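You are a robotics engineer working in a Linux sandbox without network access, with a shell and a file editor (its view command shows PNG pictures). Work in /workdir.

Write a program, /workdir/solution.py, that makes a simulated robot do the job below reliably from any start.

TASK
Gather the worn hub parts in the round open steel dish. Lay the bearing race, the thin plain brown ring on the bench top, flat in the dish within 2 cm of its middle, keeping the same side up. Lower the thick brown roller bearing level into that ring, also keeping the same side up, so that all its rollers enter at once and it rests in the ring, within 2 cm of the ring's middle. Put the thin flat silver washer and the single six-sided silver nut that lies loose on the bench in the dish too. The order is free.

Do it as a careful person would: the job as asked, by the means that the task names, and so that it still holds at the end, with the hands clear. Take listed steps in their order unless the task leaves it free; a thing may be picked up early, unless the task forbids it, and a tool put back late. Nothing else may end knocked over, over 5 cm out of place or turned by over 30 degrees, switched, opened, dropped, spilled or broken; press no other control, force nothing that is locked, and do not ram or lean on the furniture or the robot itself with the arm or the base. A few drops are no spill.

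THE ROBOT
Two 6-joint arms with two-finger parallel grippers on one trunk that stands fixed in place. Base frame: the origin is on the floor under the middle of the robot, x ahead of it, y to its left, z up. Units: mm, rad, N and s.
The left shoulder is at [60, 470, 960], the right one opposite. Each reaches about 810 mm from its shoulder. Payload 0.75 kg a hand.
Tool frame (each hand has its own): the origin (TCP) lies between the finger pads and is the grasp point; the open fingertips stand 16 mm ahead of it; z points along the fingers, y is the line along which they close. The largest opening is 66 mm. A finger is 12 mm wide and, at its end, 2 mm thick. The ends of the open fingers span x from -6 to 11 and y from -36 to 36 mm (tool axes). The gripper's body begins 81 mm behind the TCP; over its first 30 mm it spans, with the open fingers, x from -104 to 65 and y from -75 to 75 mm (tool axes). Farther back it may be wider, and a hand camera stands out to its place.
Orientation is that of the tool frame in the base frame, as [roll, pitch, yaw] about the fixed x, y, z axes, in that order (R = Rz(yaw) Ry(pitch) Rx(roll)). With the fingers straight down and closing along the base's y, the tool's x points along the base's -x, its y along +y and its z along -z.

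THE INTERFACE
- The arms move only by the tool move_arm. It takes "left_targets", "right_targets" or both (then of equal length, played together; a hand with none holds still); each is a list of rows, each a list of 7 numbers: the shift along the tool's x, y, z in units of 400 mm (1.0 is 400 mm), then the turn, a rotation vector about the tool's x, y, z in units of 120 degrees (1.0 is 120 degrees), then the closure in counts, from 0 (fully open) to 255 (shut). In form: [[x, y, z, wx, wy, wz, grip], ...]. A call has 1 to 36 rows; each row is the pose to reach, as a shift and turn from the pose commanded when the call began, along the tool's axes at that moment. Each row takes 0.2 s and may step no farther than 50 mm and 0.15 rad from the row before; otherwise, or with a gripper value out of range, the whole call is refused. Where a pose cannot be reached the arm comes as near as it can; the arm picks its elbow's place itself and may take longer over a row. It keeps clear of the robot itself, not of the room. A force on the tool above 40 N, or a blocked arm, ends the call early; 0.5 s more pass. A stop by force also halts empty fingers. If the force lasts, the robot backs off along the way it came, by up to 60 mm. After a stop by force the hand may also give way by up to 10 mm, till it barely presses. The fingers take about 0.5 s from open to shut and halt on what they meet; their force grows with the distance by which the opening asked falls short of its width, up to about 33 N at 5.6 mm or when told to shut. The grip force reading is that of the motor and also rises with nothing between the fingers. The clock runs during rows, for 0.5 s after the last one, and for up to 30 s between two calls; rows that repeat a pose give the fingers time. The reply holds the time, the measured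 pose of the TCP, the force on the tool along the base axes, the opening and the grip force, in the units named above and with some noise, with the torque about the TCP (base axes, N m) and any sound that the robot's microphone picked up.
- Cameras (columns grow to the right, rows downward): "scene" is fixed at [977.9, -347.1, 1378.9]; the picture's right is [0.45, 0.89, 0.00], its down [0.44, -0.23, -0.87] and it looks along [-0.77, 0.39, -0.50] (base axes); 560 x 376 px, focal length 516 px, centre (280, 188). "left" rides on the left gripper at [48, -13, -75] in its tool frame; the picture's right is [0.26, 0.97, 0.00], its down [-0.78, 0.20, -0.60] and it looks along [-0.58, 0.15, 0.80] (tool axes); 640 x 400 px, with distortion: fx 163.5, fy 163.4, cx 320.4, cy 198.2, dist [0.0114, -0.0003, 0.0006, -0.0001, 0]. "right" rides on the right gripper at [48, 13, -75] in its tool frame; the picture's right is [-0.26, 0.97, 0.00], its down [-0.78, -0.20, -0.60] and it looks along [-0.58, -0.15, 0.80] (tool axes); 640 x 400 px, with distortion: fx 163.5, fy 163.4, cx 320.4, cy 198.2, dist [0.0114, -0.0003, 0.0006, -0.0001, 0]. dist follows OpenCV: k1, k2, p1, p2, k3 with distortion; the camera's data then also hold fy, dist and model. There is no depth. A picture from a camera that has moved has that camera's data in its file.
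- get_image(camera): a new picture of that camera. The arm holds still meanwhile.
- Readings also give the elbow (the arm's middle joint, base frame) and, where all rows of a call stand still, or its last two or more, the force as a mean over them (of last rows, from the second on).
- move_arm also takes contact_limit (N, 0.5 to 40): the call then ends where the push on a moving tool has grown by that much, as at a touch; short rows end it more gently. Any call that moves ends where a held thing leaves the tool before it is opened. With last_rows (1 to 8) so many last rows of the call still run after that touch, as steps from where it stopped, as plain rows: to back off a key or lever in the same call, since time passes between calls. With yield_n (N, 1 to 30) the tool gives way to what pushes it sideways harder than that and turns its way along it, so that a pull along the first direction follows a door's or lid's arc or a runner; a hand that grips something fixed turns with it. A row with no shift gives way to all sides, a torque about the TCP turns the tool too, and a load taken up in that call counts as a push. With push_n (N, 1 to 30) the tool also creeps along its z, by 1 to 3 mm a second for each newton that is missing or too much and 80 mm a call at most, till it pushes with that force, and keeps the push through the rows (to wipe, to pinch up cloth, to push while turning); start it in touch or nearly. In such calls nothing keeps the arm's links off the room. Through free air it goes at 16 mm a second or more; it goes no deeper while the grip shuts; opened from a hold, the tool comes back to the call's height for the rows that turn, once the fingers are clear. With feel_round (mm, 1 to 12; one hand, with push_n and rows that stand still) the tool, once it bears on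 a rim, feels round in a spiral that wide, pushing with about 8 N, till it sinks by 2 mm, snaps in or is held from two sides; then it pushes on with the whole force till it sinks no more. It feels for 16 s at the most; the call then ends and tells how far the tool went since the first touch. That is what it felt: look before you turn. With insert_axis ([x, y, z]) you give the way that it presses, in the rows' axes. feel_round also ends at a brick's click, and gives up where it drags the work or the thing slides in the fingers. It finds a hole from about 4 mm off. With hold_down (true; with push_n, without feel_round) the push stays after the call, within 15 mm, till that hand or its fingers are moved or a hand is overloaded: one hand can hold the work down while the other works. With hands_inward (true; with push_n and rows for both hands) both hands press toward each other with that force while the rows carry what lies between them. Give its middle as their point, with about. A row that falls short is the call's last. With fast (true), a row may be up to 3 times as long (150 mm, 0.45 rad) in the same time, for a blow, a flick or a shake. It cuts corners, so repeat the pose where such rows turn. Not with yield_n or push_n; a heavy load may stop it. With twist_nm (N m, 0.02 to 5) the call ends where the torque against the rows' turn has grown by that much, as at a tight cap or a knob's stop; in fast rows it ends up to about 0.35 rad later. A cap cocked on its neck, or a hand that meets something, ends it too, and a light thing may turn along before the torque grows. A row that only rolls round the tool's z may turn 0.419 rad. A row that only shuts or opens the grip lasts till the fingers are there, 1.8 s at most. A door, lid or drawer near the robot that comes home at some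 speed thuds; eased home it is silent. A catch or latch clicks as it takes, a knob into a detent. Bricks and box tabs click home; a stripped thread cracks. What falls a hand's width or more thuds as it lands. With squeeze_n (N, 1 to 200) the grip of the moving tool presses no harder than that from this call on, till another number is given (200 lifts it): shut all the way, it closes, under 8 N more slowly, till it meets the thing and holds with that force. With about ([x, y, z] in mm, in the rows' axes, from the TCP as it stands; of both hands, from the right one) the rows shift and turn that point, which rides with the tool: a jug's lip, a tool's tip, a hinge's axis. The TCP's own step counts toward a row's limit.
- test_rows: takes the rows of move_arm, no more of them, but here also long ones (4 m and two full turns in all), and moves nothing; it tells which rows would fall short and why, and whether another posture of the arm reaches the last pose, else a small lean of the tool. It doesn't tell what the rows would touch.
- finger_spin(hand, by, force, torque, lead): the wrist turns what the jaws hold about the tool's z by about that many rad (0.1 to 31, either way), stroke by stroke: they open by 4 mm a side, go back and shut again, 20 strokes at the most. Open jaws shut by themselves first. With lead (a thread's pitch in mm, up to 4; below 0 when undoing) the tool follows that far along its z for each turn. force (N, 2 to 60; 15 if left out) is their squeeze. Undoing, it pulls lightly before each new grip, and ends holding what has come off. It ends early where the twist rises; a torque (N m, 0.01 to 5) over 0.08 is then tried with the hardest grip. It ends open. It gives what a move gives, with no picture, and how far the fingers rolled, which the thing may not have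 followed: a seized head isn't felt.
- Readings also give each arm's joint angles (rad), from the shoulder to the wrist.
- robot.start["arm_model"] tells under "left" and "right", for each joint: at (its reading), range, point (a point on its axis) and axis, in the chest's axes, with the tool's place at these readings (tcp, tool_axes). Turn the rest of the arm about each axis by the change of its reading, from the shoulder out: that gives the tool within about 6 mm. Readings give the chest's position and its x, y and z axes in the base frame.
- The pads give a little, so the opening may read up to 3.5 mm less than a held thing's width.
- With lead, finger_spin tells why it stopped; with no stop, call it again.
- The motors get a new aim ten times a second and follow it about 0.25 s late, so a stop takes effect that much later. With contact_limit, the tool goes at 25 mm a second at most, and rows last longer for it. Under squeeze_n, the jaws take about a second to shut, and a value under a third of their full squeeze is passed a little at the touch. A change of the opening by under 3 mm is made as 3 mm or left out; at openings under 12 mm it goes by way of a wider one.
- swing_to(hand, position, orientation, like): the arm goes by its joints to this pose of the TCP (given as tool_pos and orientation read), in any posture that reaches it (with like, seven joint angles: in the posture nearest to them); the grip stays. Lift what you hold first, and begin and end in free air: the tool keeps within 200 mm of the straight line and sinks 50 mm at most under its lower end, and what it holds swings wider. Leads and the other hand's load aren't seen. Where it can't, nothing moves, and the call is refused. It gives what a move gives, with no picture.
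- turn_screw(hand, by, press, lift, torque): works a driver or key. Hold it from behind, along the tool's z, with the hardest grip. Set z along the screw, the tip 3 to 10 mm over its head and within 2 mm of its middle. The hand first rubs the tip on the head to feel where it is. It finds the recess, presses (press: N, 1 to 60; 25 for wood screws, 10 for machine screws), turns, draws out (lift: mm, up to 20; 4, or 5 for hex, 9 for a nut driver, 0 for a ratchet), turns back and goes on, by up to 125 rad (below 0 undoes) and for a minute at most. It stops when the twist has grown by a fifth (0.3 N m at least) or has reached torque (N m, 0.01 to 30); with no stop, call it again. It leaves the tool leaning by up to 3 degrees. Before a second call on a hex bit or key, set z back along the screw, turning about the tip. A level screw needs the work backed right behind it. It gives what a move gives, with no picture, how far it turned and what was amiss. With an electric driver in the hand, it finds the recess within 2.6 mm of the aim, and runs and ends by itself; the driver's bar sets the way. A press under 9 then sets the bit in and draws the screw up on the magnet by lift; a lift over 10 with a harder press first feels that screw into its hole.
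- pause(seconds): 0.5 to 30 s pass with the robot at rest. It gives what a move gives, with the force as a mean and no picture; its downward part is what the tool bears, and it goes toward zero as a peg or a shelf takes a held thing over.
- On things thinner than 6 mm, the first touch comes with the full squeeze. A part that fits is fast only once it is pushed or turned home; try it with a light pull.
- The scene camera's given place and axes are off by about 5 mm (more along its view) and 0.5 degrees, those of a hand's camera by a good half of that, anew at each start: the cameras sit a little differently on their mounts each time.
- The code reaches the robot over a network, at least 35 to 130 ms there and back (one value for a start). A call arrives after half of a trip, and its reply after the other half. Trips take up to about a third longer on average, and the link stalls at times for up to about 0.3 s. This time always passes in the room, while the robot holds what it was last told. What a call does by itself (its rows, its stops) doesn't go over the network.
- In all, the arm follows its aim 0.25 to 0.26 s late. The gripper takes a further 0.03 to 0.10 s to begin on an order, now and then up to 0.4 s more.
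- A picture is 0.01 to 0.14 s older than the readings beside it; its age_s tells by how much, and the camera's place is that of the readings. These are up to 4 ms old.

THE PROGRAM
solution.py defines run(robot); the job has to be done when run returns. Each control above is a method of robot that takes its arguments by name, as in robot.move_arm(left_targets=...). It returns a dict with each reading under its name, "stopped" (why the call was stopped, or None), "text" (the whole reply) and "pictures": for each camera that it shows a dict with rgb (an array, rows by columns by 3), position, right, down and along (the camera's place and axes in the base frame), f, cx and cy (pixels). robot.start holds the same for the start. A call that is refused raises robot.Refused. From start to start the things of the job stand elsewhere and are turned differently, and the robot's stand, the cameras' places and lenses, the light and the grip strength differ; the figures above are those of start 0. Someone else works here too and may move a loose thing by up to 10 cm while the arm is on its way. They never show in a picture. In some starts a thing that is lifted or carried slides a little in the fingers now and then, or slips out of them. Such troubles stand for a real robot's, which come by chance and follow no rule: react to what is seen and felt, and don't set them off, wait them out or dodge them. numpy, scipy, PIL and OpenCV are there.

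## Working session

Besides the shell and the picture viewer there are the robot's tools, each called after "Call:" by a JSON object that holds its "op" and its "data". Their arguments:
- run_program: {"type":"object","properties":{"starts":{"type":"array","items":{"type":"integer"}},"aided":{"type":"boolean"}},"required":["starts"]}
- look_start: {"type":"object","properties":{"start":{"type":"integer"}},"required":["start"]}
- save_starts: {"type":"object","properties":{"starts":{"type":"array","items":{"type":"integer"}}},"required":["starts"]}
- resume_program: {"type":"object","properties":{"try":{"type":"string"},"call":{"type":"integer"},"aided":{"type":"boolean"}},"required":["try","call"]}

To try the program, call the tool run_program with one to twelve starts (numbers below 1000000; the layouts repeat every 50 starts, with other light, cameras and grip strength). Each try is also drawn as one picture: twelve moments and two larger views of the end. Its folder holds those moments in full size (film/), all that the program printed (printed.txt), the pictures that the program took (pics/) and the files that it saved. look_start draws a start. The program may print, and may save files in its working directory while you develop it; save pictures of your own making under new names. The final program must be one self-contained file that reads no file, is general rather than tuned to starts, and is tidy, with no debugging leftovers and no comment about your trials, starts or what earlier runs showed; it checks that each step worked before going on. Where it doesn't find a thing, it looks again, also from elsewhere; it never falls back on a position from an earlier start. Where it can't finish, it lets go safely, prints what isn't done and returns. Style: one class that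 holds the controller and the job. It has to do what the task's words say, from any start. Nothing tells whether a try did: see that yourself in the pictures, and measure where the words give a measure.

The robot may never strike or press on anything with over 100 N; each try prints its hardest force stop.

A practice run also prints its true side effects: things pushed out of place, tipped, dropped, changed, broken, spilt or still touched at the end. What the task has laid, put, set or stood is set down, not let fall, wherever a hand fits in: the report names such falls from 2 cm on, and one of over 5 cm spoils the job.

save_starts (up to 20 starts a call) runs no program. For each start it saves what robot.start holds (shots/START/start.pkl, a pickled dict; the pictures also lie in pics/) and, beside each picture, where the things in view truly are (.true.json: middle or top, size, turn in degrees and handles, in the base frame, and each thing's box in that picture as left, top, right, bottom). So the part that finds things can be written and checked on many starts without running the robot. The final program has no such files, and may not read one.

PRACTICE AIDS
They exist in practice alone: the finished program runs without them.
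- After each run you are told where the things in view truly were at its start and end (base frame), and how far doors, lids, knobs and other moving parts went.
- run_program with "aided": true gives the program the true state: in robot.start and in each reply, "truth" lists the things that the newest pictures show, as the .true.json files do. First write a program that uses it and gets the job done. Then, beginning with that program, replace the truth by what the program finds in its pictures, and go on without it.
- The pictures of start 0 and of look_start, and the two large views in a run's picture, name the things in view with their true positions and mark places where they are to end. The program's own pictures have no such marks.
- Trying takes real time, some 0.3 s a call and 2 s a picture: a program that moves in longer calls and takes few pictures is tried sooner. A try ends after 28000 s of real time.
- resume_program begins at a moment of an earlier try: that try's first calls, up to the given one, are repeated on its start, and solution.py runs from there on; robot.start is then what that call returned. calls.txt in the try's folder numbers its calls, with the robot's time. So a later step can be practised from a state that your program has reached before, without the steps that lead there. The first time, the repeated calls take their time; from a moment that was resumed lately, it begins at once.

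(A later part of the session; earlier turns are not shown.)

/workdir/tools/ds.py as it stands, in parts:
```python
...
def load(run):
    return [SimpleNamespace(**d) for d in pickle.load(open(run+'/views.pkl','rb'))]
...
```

```bash
cd /workdir && cat devlog.py && cat runs/010_start9/out.txt | cut -c1-260
```

```text
import pickle, time
np.set_printoptions(precision=1, suppress=True, linewidth=200)
VIEWS = []; CUR = ['']
def slim(v):
    return {k: x for k, x in vars(v).items() if k not in ('grain', 'valid', 'detail', 'field')}
def truth(robot_reply, name):
    for t in robot_reply.get('truth', []):
        if t['name'] == name: return np.array(t['centre'])
class Spy:
    def __init__(s, robot): s.r = robot; s.start = robot.start; s.Refused = robot.Refused; s.truth = {t['name']: t for t in robot.start.get('truth', [])}; s.n = 0
    def __getattr__(s, name):
        def call(**kw):
            r = getattr(s.r, name)(**kw); s.n += 1
            for t in r.get('truth', []): s.truth[t['name']] = t
            if r['stopped']: print('   STOP', s.n, name, r['stopped'])
            for k in r:
                if 'sound' in k or 'heard' in k: print('   SOUND', s.n, k, r[k])
            return r
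        return call
_snap = Gatherer.snap
def snap(self, camera):
    v = _snap(self, camera); v.call = self.robot.n; v.mounts = {h: self.arms[h].mount for h in HANDS}; v.poses = {k: tuple(x) for k, x in self.poses.items()}; v.tag = ' '.join([f.name for f in __import__('traceback').extract_stack() if f.name in ('survey', 'pick', 'put', 'hunt', 'move')][-1:] + [CUR[0]]); v.truth = {k: dict(t) for k, t in self.robot.truth.items()}; VIEWS.append(v); return v
Gatherer.snap = snap
def _report(self, hand, what, p1, R1):
    p, R = self.pose(hand); arm = self.arms[hand]
    print('  %3d t%.0f' % (self.robot.n, self.reply['time_s']), hand[0], what, p1, 'err', p - p1, np.degrees(turn_of(R @ R1.T)), 'el %.2f' % self.angles(hand)[2], 'F', np.round(self.reply[hand + '_wrist_force']).astype(int), 'w', self.width(hand), self.reply[hand + '_grip_force'], np.round(1000 * arm.lags[:, 1:3].T).astype(int).tolist())
_follow = Gatherer.follow
def follow(self, hand, poses, *a, **kw):
    r = _follow(self, hand, poses, *a, **kw); _report(self, hand, 'to', *poses[-1]); return r
Gatherer.follow = follow
_nudge = Gatherer.nudge
def nudge(self, hand, p, R, *a, **kw):
    r = _nudge(self, hand, p, R, *a, **kw); _report(self, hand, 'nu', p, R); return r
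Gatherer.nudge = nudge
_look = Gatherer.look
def look(self, hand, *a, **kw):
    t = time.process_time(); v = _look(self, hand, *a, **kw); arm = self.arms[hand]
    print('  %3d look' % self.robot.n, hand[0], 'sup', v.support, 'shift', arm.shift, 'twist', np.degrees(turn_of(arm.twist)), 'cpu %.1f' % (time.process_time() - t)); return v
Gatherer.look = look
def dump():
    pickle.dump([slim(v) for v in VIEWS], open('views.pkl', 'wb'))

def log(*a):
    if a[0] == '=====': CUR[0] = a[1]
    print('      ', *[('%.2f' % x if isinstance(x, (float, np.floating)) else x) for x in a])
def run(robot):
    import builtins, traceback; out = open('out.txt', 'w'); _p = builtins.print; builtins.print = lambda *a, **k: _p(*a, file=out, flush=True)
    g = Gatherer(Spy(robot))
    try:
        g.run()
    except Exception:
        _p(traceback.format_exc()); print(traceback.format_exc())
    finally:
        dump(); builtins.print = _p; _p(open('out.txt').read().splitlines()[-1])
    2 t2 r to [ 330. -190. 1110.] err [ 1.3 -0.9 -2.3] [-0.   0.5 -0.1] el 1.30 F [ -8 -10  -8] w 65.9 0.1 [[10, 24], [-1, 14]]
    4 t4 r to [ 420. -190. 1105.] err [ 1.  -0.8 -2. ] [-0.2  0.3 -0.1] el 1.14 F [-14 -10  -8] w 65.9 0.1 [[11, 24], [-1, 14]]
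    6 t6 r to [ 480. -190. 1085.] err [-0.7 -0.7 -2.3] [-0.   0.3  0. ] el 1.27 F [12 11  7] w 65.9 0.0 [[11, 24], [2, 14]]
    8 t9 r to [ 330. -400. 1100.] err [-0.1  0.6  0.2] [ 0.1 -0.5  0.2] el 1.78 F [10  4  5] w 65.9 0.0 [[11, 21], [4, 14]]
    9 t12 l to [ 330.  190. 1110.] err [-0.2  2.   1.2] [-0.1  0.3  0.2] el 1.30 F [-10  12 -12] w 65.9 0.1 [[7, 24], [-1, 13]]
   11 t14 l to [ 420.  190. 1105.] err [ 0.6  2.3 -3. ] [-0.1  0.5 -0. ] el 1.15 F [-15  10  -9] w 65.9 0.1 [[6, 24], [-1, 18]]
   13 t16 l to [ 480.  190. 1085.] err [ 0.7 -1.  -4.5] [0.1 0.6 0. ] el 1.26 F [ 2 -2  7] w 65.9 0.0 [[10, 24], [-2, 18]]
   15 t19 l to [ 330.  400. 1100.] err [ 1.1 -2.7 -0.6] [-0.1 -0.   0.1] el 1.77 F [12 -5  6] w 65.9 0.0 [[10, 26], [-3, 18]]
       find dish [225. 450.] 1.03 [ 426.2 -181.   900. ] 0.00
       find race [225. 450.] 1.06 [472.1 -28.3 900. ] 0.00
       find bearing [225. 450.] 0.74 [ 444.6 -312.8  900. ] 0.00
       find washer [225. 450.] 1.12 [269.  -94.5 900. ] 0.00
       find nut [225. 450.] 0.97 [ 320.6 -198.1  900. ] 0.00
       ===== washer 1
       plan washer 1.32 ('right', array([6., 6.]), '0.2 1.1')
   16 t43 r to [ 266.8  -98.4 1015.7] err [ 0.2 -0.3  0.6] [ 0.3  0.2 -0.2] el 1.54 F [ -6 -12  -4] w 65.9 0.1 [[10, 21], [4, 14]]
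   17 look r sup 1218 shift [-3.   1.5  4.2] twist [-4.  -0.9  2.7] cpu 1.5
       find dish 6 0.82 [ 425.6 -180.3  900. ] 0.00
       find race 6 0.41 [472.1 -28.5 900. ] 0.00
       find race 125 0.41 [472.1 -28.5 900. ] 0.00
       find bearing 6 0.21 [ 444.3 -312.8  900. ] 0.00
       find bearing 125 0.45 [ 398.5 -205.1  914. ] 0.00
       find washer 6 1.21 [269.  -94.6 900. ] 0.00
       find nut 6 1.19 [ 320.7 -198.   900. ] 0.00
   18 t47 r to [269.9 -93.1 944.3] err [-0.4  0.   0.4] [0.3 0.2 0.1] el 1.66 F [1 2 6] w 65.9 0.1 [[9, 21], [5, 14]]
   19 look r sup 1023 shift [-2.9  2.2  4.3] twist [-3.8 -0.8  3.3] cpu 1.2
       find dish 6 0.52 [ 425.4 -183.   900. ] 0.00
       find race 6 0.39 [471.9 -27.5 900. ] 0.00
       find race 125 0.39 [471.8 -27.5 900. ] 0.00
       find bearing 6 -0.00 [ 438.6 -318.8  900. ] 0.00
       find bearing 125 0.42 [ 386. -196.  914.] 0.00
       find washer 6 1.20 [268.8 -94.5 900. ] 0.00
       find nut 6 1.11 [ 320.7 -198.   900. ] 0.00
   21 t51 r to [269.7 -92.9 920.3] err [-1.3  1.5  0.9] [ 0.3  0.7 -0.4] el 1.70 F [0 2 5] w 39.9 0.0 [[10, 21], [3, 14]]
   22 t52 r nu [269.7 -92.9 920.3] err [-0.3  0.4 -1.1] [0.  0.  0.5] el 1.71 F [2 3 5] w 39.9 0.0 [[10, 21], [3, 14]]
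   23 t54 r to [269.7 -92.9 912.3] err [0.1 1.4 4.6] [ 0.3 -0.1  0.5] el 1.71 F [-2 -6 10] w 39.9 0.1 [[10, 21], [3, 14]]
       closed 24.10 27.90 [-1.6  2.2  0.4]
   STOP 25 move_arm stopped in row 18 (right hand): the held thing left the tool; the commanded pose is now the measured one
   25 t60 r to [ 450.  -139.7  972.3] err [-0.3  0.7 -4.9] [0.1 0.6 0.1] el 1.20 F [-2 -1 -2] w 0.0 22.0 [[10, 21], [3, 14]]
   26 t63 r to [ 447.3 -144.5 1045.7] err [-0.  -0.6 -5.7] [-0.4  0.4 -0.2] el 0.98 F [-9 -7 -6] w 0.0 21.8 [[11, 21], [3, 19]]
   28 t66 r to [ 421.7 -172.3 1040. ] err [ 1.9 -0.4 -2.1] [-0.1  0.2 -0. ] el 1.30 F [14 13  5] w 65.7 0.1 [[11, 24], [2, 19]]
   29 look r sup 1036 shift [-1.6  1.8  2.9] twist [-3.3 -2.3  2.5] cpu 1.5
   30 t70 r to [ 413.  -161.9 1040. ] err [ 0.4 -1.1  0.9] [-0.2 -0.6 -0.1] el 1.22 F [-12 -12  -8] w 65.7 0.1 [[9, 24], [2, 21]]
   31 look r sup 1577 shift [-2.5  1.4  1.7] twist [-4.   1.2  2.1] cpu 2.1
       find dish 6 1.01 [ 426.3 -181.2  900. ] 0.00
       find race 6 0.48 [472.1 -29.  900. ] 0.00
       find race 125 0.48 [472.1 -28.9 900. ] 0.00
       find bearing 6 0.71 [ 444.5 -312.8  900. ] 0.00
       find nut 6 0.37 [ 321.  -197.9  900. ] 0.00
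       find nut 125 0.47 [ 430.6 -147.5  914. ] 0.00
       find washer 110 0.87 [ 437.4 -146.9  914. ] 0.00
       ===== washer 2
       plan washer 1.62 ('right', array([6., 6.]), '0.5 1.1')
   32 t77 r to [ 435.2 -150.8 1019.9] err [2.8 1.9 1.2] [ 0.4 -0.4  0.1] el 1.19 F [-5 -3  1] w 65.7 0.0 [[12, 24], [2, 16]]
   33 look r sup 1467 shift [-1.8  1.5  2.8] twist [-3.5 -2.   2.4] cpu 1.6
       find dish 6 0.96 [ 426.8 -180.9  900. ] 0.00
       find race 6 0.76 [472.  -28.7 900. ] 0.00
       find bearing 6 -0.00 [ 438.5 -318.8  900. ] 0.00
       find bearing 125 0.29 [ 562.2 -330.4  900. ] 0.00
       find washer 6 0.98 [ 437.5 -146.9  914. ] 0.00
       find nut 6 -0.00 [ 314.7 -204.   900. ] 0.00
       find nut 125 0.64 [ 436.3 -151.9  914. ] 0.00
       ===== washer 3
       plan washer 82.78 ('right', array([6., 6.]), '80.4 2.3')
   34 t82 r to [ 434.1 -149.8 1019.9] err [ 0.  -1.6  0.2] [-0.6  0.1 -0. ] el 1.11 F [-12 -12  -5] w 65.7 0.1 [[13, 24], [2, 14]]
   35 look r sup 1550 shift [-2.3  1.4  2.2] twist [-4.2 -0.6  2. ] cpu 1.8
       find dish 6 1.03 [ 426.6 -180.9  900. ] 0.00
       find race 6 0.56 [472.  -28.5 900. ] 0.00
       find bearing 6 0.85 [ 444.6 -312.8  900. ] 0.00
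       find washer 6 0.53 [ 437.5 -146.4  914. ] 0.00
       find nut 6 0.53 [ 437.5 -149.1  914. ] 0.00
   36 t86 r to [ 438.9 -145.2  958.3] err [ 0.7  0.7 -0.4] [-0.1 -0.1  0. ] el 1.28 F [ 1 -1  5] w 65.7 0.0 [[14, 24], [0, 14]]
   37 look r sup 1134 shift [-2.   1.9  2.3] twist [-4.  -0.5  2.8] cpu 1.3
       find dish 6 0.83 [ 426.7 -181.1  900. ] 0.00
       find race 6 0.58 [472.4 -28.3 900. ] 0.00
       find bearing 6 0.60 [ 444.4 -312.6  900. ] 0.00
       find washer 6 0.95 [ 437.5 -146.6  914. ] 0.00
       find nut 6 0.67 [ 431.5 -150.5  914. ] 0.00
   39 t90 r to [ 438.9 -145.4  934.3] err [0.3 0.5 0.1] [-0.  -0.1 -0.3] el 1.34 F [1 1 5] w 39.9 0.1 [[15, 24], [-1, 14]]
   40 t92 r to [ 438.9 -145.4  926.3] err [0.3 0.7 4.4] [ 0.5 -0.5  0.3] el 1.36 F [ 7  8 15] w 39.7 0.0 [[15, 24], [-1, 14]]
       closed 24.10 28.40 [-0.3  1.3  0.2]
   42 t95 r to [ 472.8 -168.5  972.3] err [-0.1  0.2  0.4] [-0.2  0.1  0.1] el 1.13 F [-6 -4  0] w 24.1 28.1 [[16, 24], [-1, 11]]
   43 look r sup 930 shift [-1.9  1.6  1.2] twist [-4.   1.   2.4] cpu 1.2
       find dish 6 0.89 [ 427.1 -181.5  900. ] 0.00
       find race 6 0.82 [472.2 -28.6 900. ] 0.00
       find bearing 6 0.82 [ 444.4 -312.9  900. ] 0.00
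       find nut 6 0.40 [ 430.7 -145.1  914. ] 0.00
       find nut 125 0.46 [ 448.  -187.2  914. ] 0.00
   44 t98 r nu [ 472.8 -168.5  972.3] err [ 1.   0.4 -3.9] [-0.3  0.7 -0.2] el 1.15 F [18 14  2] w 24.1 28.1 [[16, 28], [-2, 11]]
   45 t100 r to [ 472.8 -168.5  938.3] err [-0.5 -0.2  0.7] [-0.  -0.2 -0.3] el 1.25 F [2 0 4] w 24.1 28.3 [[16, 28], [0, 11]]
   46 look r sup 456 shift [-2.2  2.2  1.4] twist [-3.8  1.   2.9] cpu 1.0
       find dish 6 0.70 [ 427.2 -181.5  900. ] 0.00
       find race 6 0.70 [472.3 -28.5 900. ] 0.00
       find bearing 6 0.76 [ 444.5 -312.6  900. ] 0.00
       find nut 6 0.28 [ 429.9 -142.4  914. ] 0.00
       find nut 125 0.38 [ 447.5 -171.6  914. ] 0.00
   47 t102 r to [ 472.8 -168.5  927.8] err [-0.2  0.4  2.9] [ 0.2 -0.4 -0. ] el 1.28 F [ 4  4 10] w 24.1 28.3 [[16, 28], [0, 11]]
       down [-0.2  0.4  0.4]
   49 t107 r to [ 466.3 -170.5 1040.3] err [-1.3 -1.6 -1.3] [-0.2  0.1  0. ] el 1.01 F [ 0 -1 -8] w 31.3 0.1 [[16, 25], [0, 17]]
   51 look r sup 2217 shift [-2.   0.9  1.5] twist [-4.   0.9  1.9] cpu 2.3
       find dish 6 1.00 [ 427.1 -181.1  900. ] 0.00
       find race 6 0.86 [472.  -28.8 900. ] 0.00
       find bearing 6 0.87 [ 444.5 -312.7  900. ] 0.00
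       find washer 6 0.93 [ 471.8 -168.7  914. ] 0.00
       find nut 6 0.16 [ 430.6 -155.1  914. ] 0.00
       find nut 125 0.62 [ 466.3 -169.5  914. ] 0.00
       ===== nut 1
       plan nut 82.24 ('right', array([6., 6.]), '78.2 4.0')
       ===== race 1
       plan race 2.95 ('right', array([20., 20.]), '0.5 2.4')
   52 t113 r to [ 435.9  -23.6 1012.4] err [ 0.3 -1.5  3. ] [ 0.3 -0.  -0.1] el 0.93 F [-13 -18  -5] w 65.9 0.1 [[13, 25], [0, 19]]
   53 look r sup 1665 shift [-0.8 -0.7  3.6] twist [-3.7 -0.3  3.1] cpu 1.1
       find dish 6 -0.00 [ 421.1 -187.1  900. ] 0.00
       find dish 125 0.27 [ 539.4 -150.1  900. ] 0.00
       find race 6 0.83 [471.8 -28.7 900. ] 0.00
       find bearing 6 -0.00 [ 438.5 -318.7  900. ] 0.00
       find bearing 125 0.27 [ 566.1 -196.7  900. ] 0.00
       find washer 6 0.94 [ 472.3 -168.2  914. ] 0.00
       find nut 6 0.54 [ 464.1 -162.3  914. ] 0.00
   54 t117 r to [449.6  -8.5 949.3] err [-0.3  0.2  0.6] [ 0.  -0.1  0. ] el 0.93 F [-14 -17  -2] w 65.9 0.0 [[12, 25], [0, 19]]
   55 look r sup 1121 shift [-1.  -0.3  3.9] twist [-3.6 -0.4  3.4] cpu 1.1
       find dish 6 -0.00 [ 421.1 -187.1  900. ] 0.00
       find dish 125 0.37 [ 528.4 -108.3  900. ] 0.00
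       find race 6 0.38 [475.5 -27.8 920.2] 38.36
       find race 125 0.81 [388.9 -35.8 900. ] 0.00
       find bearing 6 -0.00 [ 438.5 -318.7  900. ] 0.00
       find bearing 125 0.17 [ 566.3 -188.6  900. ] 0.00
       find washer 6 -0.00 [ 466.3 -174.2  914. ] 0.00
       find washer 125 0.42 [ 590.5 -150.8  900. ] 0.00
       find nut 6 -0.00 [ 458.1 -168.3  914. ] 0.00
       find nut 125 0.47 [ 585.  -107.7  900. ] 0.00
   56 t121 r to [ 433.8  -24.1 1042.3] err [-0.8 -0.3 -0.7] [ 0.1  0.1 -0. ] el 0.78 F [ 0  1 -7] w 65.9 0.0 [[12, 23], [0, 23]]
       ===== race 2
       plan race 1.95 ('right', array([6., 6.]), '0.2 1.8')
   58 t124 r to [ 362.4  -21.1 1015.7] err [2.7 0.3 2.7] [ 0.6 -0.4  0. ] el 0.78 F [ -6 -10  -3] w 65.9 0.0 [[12, 23], [0, 21]]
   59 look r sup 1055 shift [-2.3 -0.3  4. ] twist [-4.2 -0.7  1.8] cpu 1.1
       find dish 6 0.84 [ 426.4 -181.1  900. ] 0.00
       find race 6 0.79 [389.6 -35.6 900. ] 0.00
       find bearing 6 -0.00 [ 438.5 -318.7  900. ] 0.00
       find bearing 125 0.39 [ 506.5 -219.8  900. ] 0.00
       find washer 6 0.88 [ 472.5 -168.3  914. ] 0.00
       find nut 6 0.56 [ 463.7 -159.8  914. ] 0.00
   60 t128 r to [366.9 -15.9 948.3] err [-1.8  0.6 -0.6] [-0.2 -0.1  0.6] el 0.96 F [2 3 6] w 65.9 0.1 [[11, 23], [2, 21]]
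   61 look r sup 941 shift [-2.5  1.1  4.3] twist [-4.2 -0.5  2.4] cpu 1.0
       find dish 6 0.50 [ 426.3 -181.9  900. ] 0.00
       find dish 125 0.49 [ 426.3 -181.9  900. ] 0.00
       find race 6 0.83 [389.3 -35.7 900. ] 0.00
       find bearing 6 -0.00 [ 438.5 -318.7  900. ] 0.00
       find bearing 125 0.31 [ 556.2 -188.1  900. ] 0.00
       find washer 6 0.93 [ 472.  -167.9  914. ] 0.00
       find nut 6 0.57 [ 458.4 -154.8  914. ] 0.00
   62 t132 r to [ 351.6  -32.9 1045.7] err [-1.8 -0.   0.1] [0.1 0.3 0.1] el 0.78 F [-1 -1 -7] w 65.9 0.1 [[11, 22], [2, 24]]
       ===== race 3
       plan race 1.98 ('right', array([6., 6.]), '0.2 1.8')
   64 t135 r to [ 362.8  -21.  1015.7] err [-1.9 -2.6 -2. ] [-0.6  0.3  0.1] el 0.80 F [-6 -8 -2] w 65.9 0.1 [[8, 22], [8, 24]]
   65 look r sup 1861 shift [-2.3  0.1  3.8] twist [-4.2 -0.6  1.8] cpu 1.9
       find dish 6 0.86 [ 426.3 -181.   900. ] 0.00
       find race 6 0.78 [389.4 -35.6 900. ] 0.00
       find bearing 6 -0.00 [ 438.5 -318.7  900. ] 0.00
       find bearing 125 0.38 [ 508.9 -218.3  900. ] 0.00
       find washer 6 0.87 [ 472.5 -168.2  914. ] 0.00
       find nut 6 0.57 [ 463.3 -159.5  914. ] 0.00
   66 t139 r to [366.7 -15.9 948.3] err [ 0.3 -1.3  1.1] [-0.1  0.1 -0. ] el 0.96 F [1 2 6] w 65.9 0.0 [[7, 22], [8, 24]]
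   67 look r sup 1552 shift [-2.2  1.   4. ] twist [-4.2 -0.5  2.4] cpu 1.5
       find dish 6 0.53 [ 426.2 -181.8  900. ] 0.00
       find race 6 0.83 [389.3 -35.7 900. ] 0.00
       find bearing 6 -0.00 [ 438.5 -318.7  900. ] 0.00
       find bearing 125 0.35 [ 557.9 -190.9  900. ] 0.00
       find washer 6 0.98 [ 472.  -167.9  914. ] 0.00
       find nut 6 0.55 [ 459.7 -155.5  914. ] 0.00
   69 t144 r to [366.6 -15.9 920.3] err [-0.3  0.3 -0.6] [0.  0.  0.1] el 1.05 F [3 3 6] w 24.4 0.1 [[7, 22], [8, 24]]
       closed 6.10 28.20 [ 0.1  0.6 -0.8]
   71 t149 r to [ 402.4 -163.3  976.3] err [ 1.4  0.9 -1.2] [-0.2  0.3 -0.4] el 1.44 F [14 14  1] w 5.2 27.6 [[7, 26], [3, 24]]
   72 look r sup 1061 shift [-2.2  2.1  2.2] twist [-4.1 -0.2  2.9] cpu 0.7
       grip race 0.84 [-3.1  1.5 -4. ] [ 5.4  0.4 -0. ]
       find dish 6 0.86 [ 426.7 -181.2  900. ] 0.00
       find bearing 6 0.77 [ 444.5 -312.7  900. ] 0.00
       find washer 6 -0.00 [ 466.  -173.9  914. ] 0.00
       find washer 125 0.31 [ 533.9 -266.8  900. ] 0.00
       find nut 6 -0.00 [ 453.7 -161.5  914. ] 0.00
       find nut 125 0.33 [ 409.5 -278.2  900. ] 0.00
   73 t151 r to [ 404.3 -161.   977.5] err [-3.1 -3.2 -0.4] [-0.4  0.4 -0.1] el 1.45 F [13 11 -1] w 5.2 28.0 [[7, 25], [3, 24]]
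   74 t152 r nu [ 404.3 -161.   977.5] err [-1.6  0.2  0.1] [ 0.5 -0.1  0.1] el 1.45 F [ 2  3 -5] w 5.2 28.5 [[7, 25], [3, 24]]
   75 t154 r to [ 404.3 -161.   943.5] err [-0.   0.2 -2. ] [0.  0.1 0.2] el 1.52 F [0 1 4] w 5.2 27.7 [[8, 25], [4, 24]]
   76 look r sup 750 shift [-2.6  1.9  1.1] twist [-3.9  0.1  3.2] cpu 1.1
       grip race 0.82 [-0.1  0.7  0.1] [-1.1  1.9 -0. ]
       find dish 6 0.77 [ 426.7 -180.9  900. ] 0.00
       find bearing 6 0.76 [ 444.4 -313.   900. ] 0.00
       find washer 6 -0.00 [ 466.  -173.9  914. ] 0.00
       find washer 125 0.25 [ 388.4 -286.5  900. ] 0.00
       find nut 6 -0.00 [ 453.7 -161.5  914. ] 0.00
       find nut 125 0.31 [ 537.2 -255.4  900. ] 0.00
   77 t157 r to [ 404.5 -162.3  933.5] err [-0.5  1.   2.8] [ 0.4 -0.4  0.2] el 1.58 F [10 12  2] w 5.2 28.2 [[8, 25], [4, 24]]
       down [-0.5  1.   0.3]
   79 t161 r to [ 394.7 -164.4 1045.1] err [ 1.8 -0.3  4.5] [-0.  -0.5 -0.3] el 1.32 F [ 0  0 -8] w 13.2 0.0 [[8, 26], [4, 18]]
   81 look r sup 1720 shift [-2.4  0.8  1.3] twist [-4.1 -0.1  2.4] cpu 1.8
       find dish 6 0.98 [ 426.6 -181.4  900. ] 0.00
       find race 6 0.96 [ 419.9 -187.8  914. ] 0.00
       find bearing 6 0.77 [ 444.5 -312.8  900. ] 0.00
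       find washer 6 0.61 [ 470.7 -168.6  914. ] 0.00
       find nut 6 0.21 [ 451.7 -152.   914. ] 0.00
       find nut 125 0.44 [ 493.6 -277.3  900. ] 0.00
       ===== bearing 1
       plan bearing 0.62 ('right', array([6., 6.]), '0.5 0.2')
   82 t167 r to [ 441.3 -315.7 1015.7] err [0.5 0.1 1.7] [-0.2 -0.6 -0.1] el 1.59 F [14  7  3] w 65.9 0.0 [[8, 24], [5, 18]]
   83 look r sup 1751 shift [-0.9  3.2  1. ] twist [-3.5 -1.7  2.7] cpu 1.8
       find dish 6 0.64 [ 426.6 -181.8  900. ] 0.00
       find race 6 0.65 [ 420.2 -188.4  914. ] 0.00
       find bearing 6 0.82 [ 444.4 -312.7  900. ] 0.00
       find washer 6 -0.00 [ 464.7 -174.6  914. ] 0.00
       find washer 125 0.31 [ 577.  -109.1  900. ] 0.00
       find nut 6 -0.00 [ 453.7 -161.5  914. ] 0.00
       find nut 125 0.36 [344.8 -39.7 900. ] 0.00
   84 t171 r to [ 445.8 -311.4  953.8] err [ 1.7 -1.1 -0.1] [-0.1 -0.   0.2] el 1.70 F [2 0 6] w 65.9 0.1 [[9, 24], [3, 18]]
   85 look r sup 1347 shift [-0.8  3.6  0.8] twist [-3.4 -1.7  3.2] cpu 1.3
       find dish 6 0.45 [ 426.7 -181.6  900. ] 0.00
       find dish 125 0.45 [ 426.7 -181.6  900. ] 0.00
       find race 6 0.21 [ 416.3 -189.4  914. ] 0.00
       find race 125 0.22 [ 394.8 -109.3  900. ] 0.00
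       find bearing 6 0.90 [ 444.4 -312.8  900. ] 0.00
       find washer 6 -0.00 [ 464.7 -174.6  914. ] 0.00
       find washer 125 0.32 [ 533.8 -268.3  900. ] 0.00
       find nut 6 -0.00 [ 453.7 -161.5  914. ] 0.00
       find nut 125 0.35 [ 584.9 -226.5  900. ] 0.00
   87 t175 r to [ 445.8 -311.5  925.8] err [0.2 0.6 0.2] [-0.1  0.   0.2] el 1.75 F [3 1 6] w 65.9 0.0 [[10, 24], [1, 18]]
       closed 55.60 28.50 [-0.   1.  -1.2]
   STOP 89 move_arm stopped in row 5 (right hand): the held thing left the tool; the commanded pose is now the measured one
   89 t179 r to [ 421.4 -186.6  981.8] err [  25.  -122.1   -0.5] [0.1 0.  4.4] el 1.63 F [1 2 0] w 0.0 22.3 [[10, 24], [1, 18]]
   90 t181 r to [ 441.8 -313.  1054.9] err [-0.3 -0.7 -1.7] [-0.2  0.1 -0.1] el 1.45 F [ 1  1 -9] w 0.0 21.6 [[10, 24], [1, 20]]
   92 t184 r to [ 418.  -323.5 1040. ] err [ 0.8 -1.2 -2.6] [-0.5  0.1  0.1] el 1.57 F [14  7  4] w 65.9 0.1 [[10, 26], [3, 20]]
   93 look r sup 2219 shift [-1.5  3.8  0.9] twist [-3.6 -2.   2.2] cpu 2.1
   94 t189 r to [ 416.4 -319.5 1040. ] err [ 0.9  0.2 -1.3] [0.  0.1 0.1] el 1.52 F [-11  -7  -6] w 65.9 0.1 [[12, 26], [3, 19]]
   95 look r sup 1112 shift [-1.5  3.9  0.6] twist [-3.9  1.2  1.9] cpu 0.8
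       find dish 6 0.86 [ 426.8 -181.4  900. ] 0.00
       find race 6 0.90 [ 420.1 -188.1  914. ] 0.00
       find washer 6 0.71 [ 472.6 -168.7  914. ] 0.00
       find nut 6 0.32 [ 459.7 -153.8  914. ] 0.00
       find nut 125 0.40 [369.9 -88.  900. ] 0.00
       find bearing 110 0.82 [ 443.4 -313.1  900. ] 0.00
       ===== bearing 2
       plan bearing 0.62 ('right', array([6., 6.]), '0.5 0.2')
   96 t193 r to [ 440.2 -316.  1015.7] err [-0.1 -0.3 -1.1] [-0.2  0.3 -0. ] el 1.62 F [13  6  2] w 65.9 0.1 [[12, 28], [2, 19]]
   97 look r sup 2334 shift [-0.8  3.   1.3] twist [-3.4 -1.7  2.8] cpu 1.3
       find dish 6 0.60 [ 426. -182.  900.] 0.00
       find race 6 0.61 [ 420.5 -188.6  914. ] 0.00
       find bearing 6 0.82 [ 443.4 -313.   900. ] 0.00
       find washer 6 -0.00 [ 466.6 -174.7  914. ] 0.00
       find washer 125 0.31 [ 370.3 -102.5  900. ] 0.00
       find nut 6 -0.00 [ 453.7 -161.5  914. ] 0.00
       find nut 125 0.38 [351.  -41.1 900. ] 0.00
   98 t197 r to [ 444.9 -311.7  953.8] err [ 0.  -0.9 -3.4] [-0.2  0.4 -0.3] el 1.71 F [1 0 6] w 65.9 0.1 [[14, 28], [3, 19]]
   99 look r sup 1726 shift [-0.6  3.9  1.2] twist [-3.4 -1.6  3.2] cpu 1.6
       find dish 6 0.44 [ 426.7 -181.6  900. ] 0.00
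       find dish 125 0.44 [ 426.7 -181.6  900. ] 0.00
       find race 6 0.16 [ 417.2 -193.5  914. ] 0.00
       find race 125 0.22 [ 300.3 -194.7  900. ] 0.00
       find bearing 6 0.89 [ 443.4 -312.9  900. ] 0.00
       find washer 6 -0.00 [ 466.6 -174.7  914. ] 0.00
       find washer 125 0.35 [ 577.9 -112.1  900. ] 0.00
       find nut 6 -0.00 [ 453.7 -161.5  914. ] 0.00
       find nut 125 0.36 [ 583.9 -219.2  900. ] 0.00
  101 t202 r to [ 444.8 -311.6  925.8] err [ 0.1  0.7 -1.4] [0.  0.1 0.2] el 1.76 F [1 2 6] w 65.9 0.0 [[16, 28], [3, 19]]
       closed 55.40 28.00 [ 0.1  0.7 -1.8]
  103 t207 r to [ 421.6 -186.9  981.8] err [-0.2  0.5 -0.9] [ 0.4 -0.1 -0. ] el 1.44 F [-12 -11  -6] w 55.4 28.1 [[15, 28], [3, 22]]
  104 look r sup 1431 shift [-2.   2.9  2.2] twist [-4.  -0.6  2.7] cpu 1.5
       grip bearing 0.81 [ 0.  -0.   1.7] [-0.1 -1.1  0. ]
       find dish 6 0.85 [ 426.7 -181.1  900. ] 0.00
       find race 6 0.76 [ 420.  -187.9  914. ] 0.00
       find washer 6 -0.00 [ 466.6 -174.7  914. ] 0.00
       find washer 125 0.34 [ 473.8 -276.1  900. ] 0.00
       find nut 6 -0.00 [ 453.7 -161.5  914. ] 0.00
       find nut 125 0.41 [ 492. -277.  900.] 0.00
  105 t210 r to [ 421.9 -186.4  956.5] err [-0.4 -1.6 -3. ] [-0.   0.3  0.2] el 1.49 F [-1 -2  2] w 55.4 28.4 [[15, 28], [6, 22]]
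  106 t211 r nu [ 421.9 -186.4  956.5] err [-0.7  0.8 -0.8] [-0.1  0.2 -0.2] el 1.48 F [-11 -10  -4] w 55.4 27.6 [[15, 28], [6, 21]]
  107 look r sup 1103 shift [-1.9  2.7  2.1] twist [-4.  -0.5  2.9] cpu 1.4
       grip bearing 0.79 [-0.5  0.1  0.3] [ 0.1  0.6 -0. ]
       find dish 6 0.90 [ 426.8 -181.   900. ] 0.00
       find race 6 0.68 [ 420. -188.  914.] 0.00
       find washer 6 0.38 [ 473.4 -167.4  914. ] 0.00
       find washer 125 0.36 [502.8 -59.1 900. ] 0.00
       find nut 6 0.45 [ 462.1 -159.6  914. ] 0.00
       find nut 125 0.43 [ 490.4 -275.3  900. ] 0.00
  108 t215 r to [ 422.2 -186.4  938.8] err [0.  1.4 5.6] [ 0.1 -0.   0.2] el 1.52 F [ 4  6 16] w 55.4 28.1 [[15, 28], [6, 21]]
       down [0.  1.4 3.1]
  110 t219 r to [ 418.5 -189.9 1045.6] err [-0.2  0.1 -1. ] [-0.2  0.3 -0.1] el 1.28 F [ 0  0 -8] w 65.5 0.0 [[15, 29], [6, 20]]
  112 look r sup 2085 shift [-2.3  1.7  1.9] twist [-4.1 -0.6  2.2] cpu 1.3
       find dish 6 0.96 [ 426.7 -181.4  900. ] 0.00
       find race 6 0.77 [ 420.  -185.5  914. ] 0.00
       find bearing 6 0.67 [ 420.2 -185.7  917.5] 0.00
       find washer 6 0.59 [ 470.8 -169.2  914. ] 0.00
       find nut 6 0.23 [ 460.6 -150.1  914. ] 0.00
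       find nut 125 0.46 [ 494.9 -278.6  900. ] 0.00
  113 t224 r to [ 330. -400. 1100.] err [-0.2  1.4  3.5] [-0.1 -0.3  0.1] el 1.76 F [10  5  5] w 65.5 0.1 [[15, 29], [2, 20]]
All parts are in the dish.
```

View /workdir/runs/010_start3/film.png

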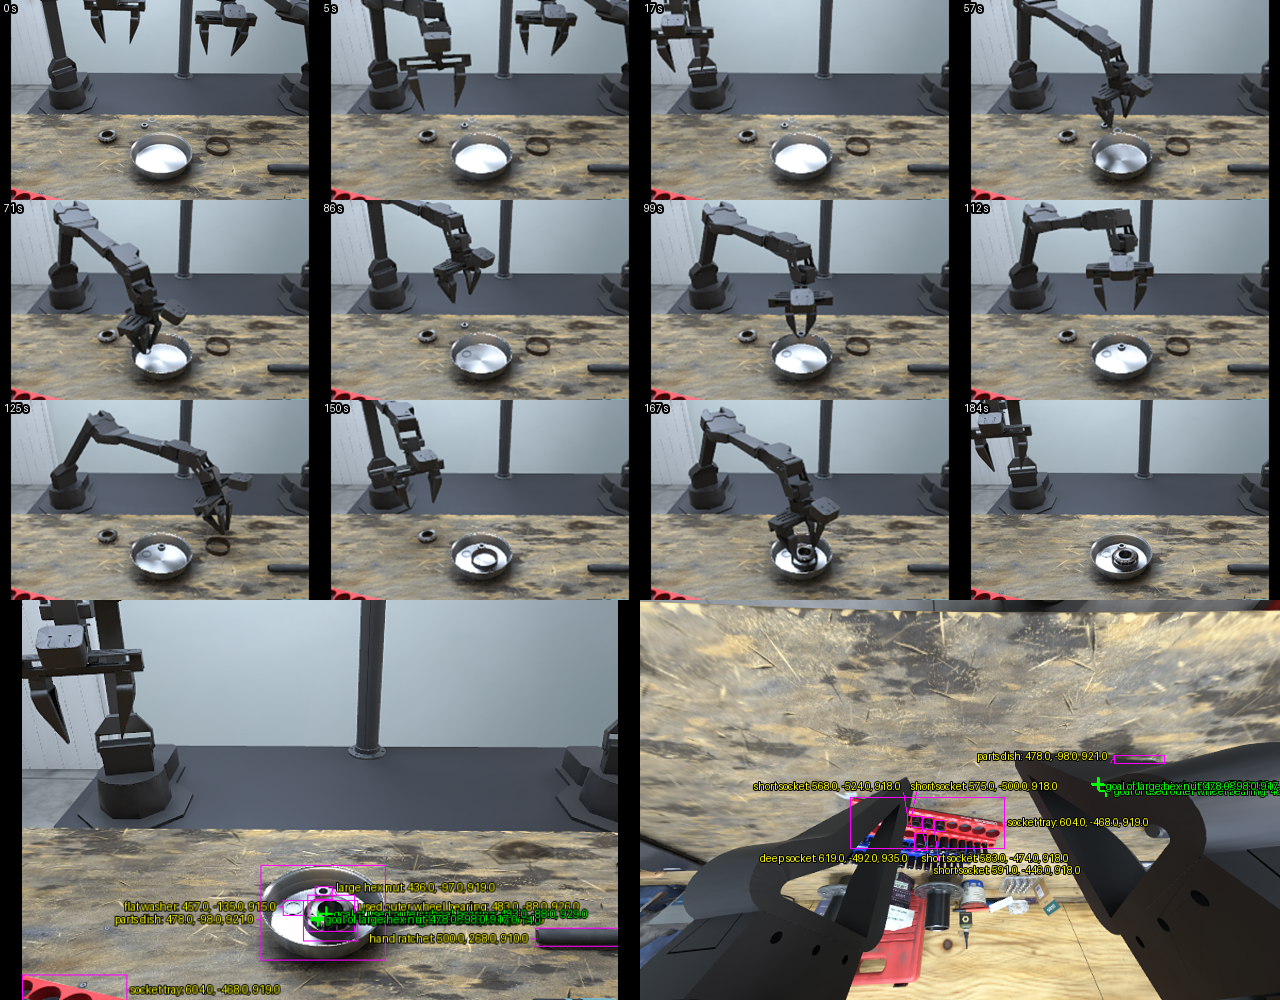

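```bash
cd /workdir && ls runs/010_start3 runs/010_start3/film shots | head -80; cat tools/ds.py tools/seq.py; python3 -c "
import json;d=json.load(open('shots/3/pics/000_scene.true.json'));print(json.dumps(d)[:2500])"
```

```text
runs/010_start3:
calls.txt
film
film.png
out.txt
pics
printed.txt
solution.py
views.pkl

runs/010_start3/film:
00_0s.png
01_5s.png
02_17s.png
03_57s.png
04_71s.png
05_86s.png
06_99s.png
07_112s.png
08_125s.png
09_150s.png
10_167s.png
11_184s.png

shots:
0
1
10
11
12
13
14
15
16
17
18
19
2
20
21
22
23
24
25
26
27
28
29
3
4
5
6
7
8
9
import pickle, sys, glob, numpy as np, cv2
from types import SimpleNamespace
sys.path.insert(0,'/workdir')
from core import *
NAMES=dict(race='worn bearing race',bearing='used outer wheel bearing',washer='flat washer',nut='large hex nut',dish='parts dish')
def load(run):
    return [SimpleNamespace(**d) for d in pickle.load(open(run+'/views.pkl','rb'))]
def crop(v,c,z,half,step):
    n=int(2*half/step)
    g=plane_grid(np.array(c[:2])-half,(n,n),step,z)
    uv=project(v,g)
    im=cv2.remap(v.rgb,uv,None,cv2.INTER_CUBIC)
    return im
from ds import *
run=sys.argv[1]; pat=sys.argv[2].split(','); ims=[]
for v in load(run):
    tag=getattr(v,'tag','')
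    if any(p in tag for p in pat):
        im=v.rgb[:300,120:520,::-1].copy() if v.camera!='scene' else cv2.resize(v.rgb[...,::-1],(400,300))
        cv2.putText(im,'%d %s'%(v.call,tag),(5,290),0,0.55,(0,255,255),1); ims.append(im)
n=4
while len(ims)%n: ims.append(ims[0]*0)
cv2.imwrite(sys.argv[3] if len(sys.argv)>3 else '/workdir/view/m.png',np.vstack([np.hstack(ims[i:i+n]) for i in range(0,len(ims),n)]))
{"time_s": 0.0, "things": [{"name": "worn bearing race", "centre": [414.0, 53.0, 907.0], "size": [66.0, 64.0, 14.0], "yaw": 3.0, "tilt": 0, "foot_top_z": [900.0, 914.0], "box": [365, 257, 413, 294]}, {"name": "dish", "top": [478.0, -98.0, 914.0], "size": [94.0, 94.0], "yaw": 17.0}, {"name": "used outer wheel bearing", "centre": [378.0, -250.0, 908.0], "size": [57.0, 56.0, 17.0], "yaw": 122.0, "tilt": 0, "foot_top_z": [900.0, 917.0], "box": [162, 242, 200, 271]}, {"name": "flat washer", "centre": [279.0, -129.0, 901.0], "size": [26.0, 26.0, 2.0], "yaw": 150.0, "tilt": 0, "foot_top_z": [900.0, 902.0], "box": [257, 221, 273, 230]}, {"name": "parts dish", "centre": [478.0, -98.0, 921.0], "size": [150.0, 146.0, 42.0], "yaw": 17.0, "tilt": 0, "foot_top_z": [900.0, 942.0], "box": [224, 249, 341, 337]}, {"name": "large hex nut", "centre": [320.0, -150.0, 905.0], "size": [22.0, 19.0, 11.0], "yaw": -90.0, "tilt": 0, "foot_top_z": [900.0, 911.0], "box": [244, 231, 258, 243]}, {"name": "hand ratchet", "centre": [500.0, 268.0, 910.0], "size": [216.0, 32.0, 20.0], "yaw": -90.0, "tilt": 0, "foot_top_z": [900.0, 920.0], "box": [482, 308, 560, 325]}, {"name": "battery pack", "centre": [630.0, 149.0, 921.0], "size": [40.0, 40.0, 74.0], "yaw": 97.0, "tilt": 90, "foot_top_z": [901.0, 941.0], "box": [480, 374, 525, 376]}, {"name": "grease brush", "centre": [348.0, 413.0, 904.0], "size": [174.0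, 19.0, 7.0], "yaw": -89.0, "tilt": 1, "foot_top_z": [899.0, 909.0]}, {"name": "hand ratchet drive square", "centre": [500.0, 360.0, 921.0], "moves": "turns", "axis": [0.0, 0.0, 1.0], "pivot": [500.0, 360.0, 916.0], "now": -0.0, "shut_open": [0.0, 360.0]}, {"name": "cordless ratchet trigger", "centre": [630.0, 240.0, 946.0], "moves": "slides", "axis": [0.0, 0.0, -1.0], "now": -0.0, "shut_open": [0.0, 4.0]}]}
```

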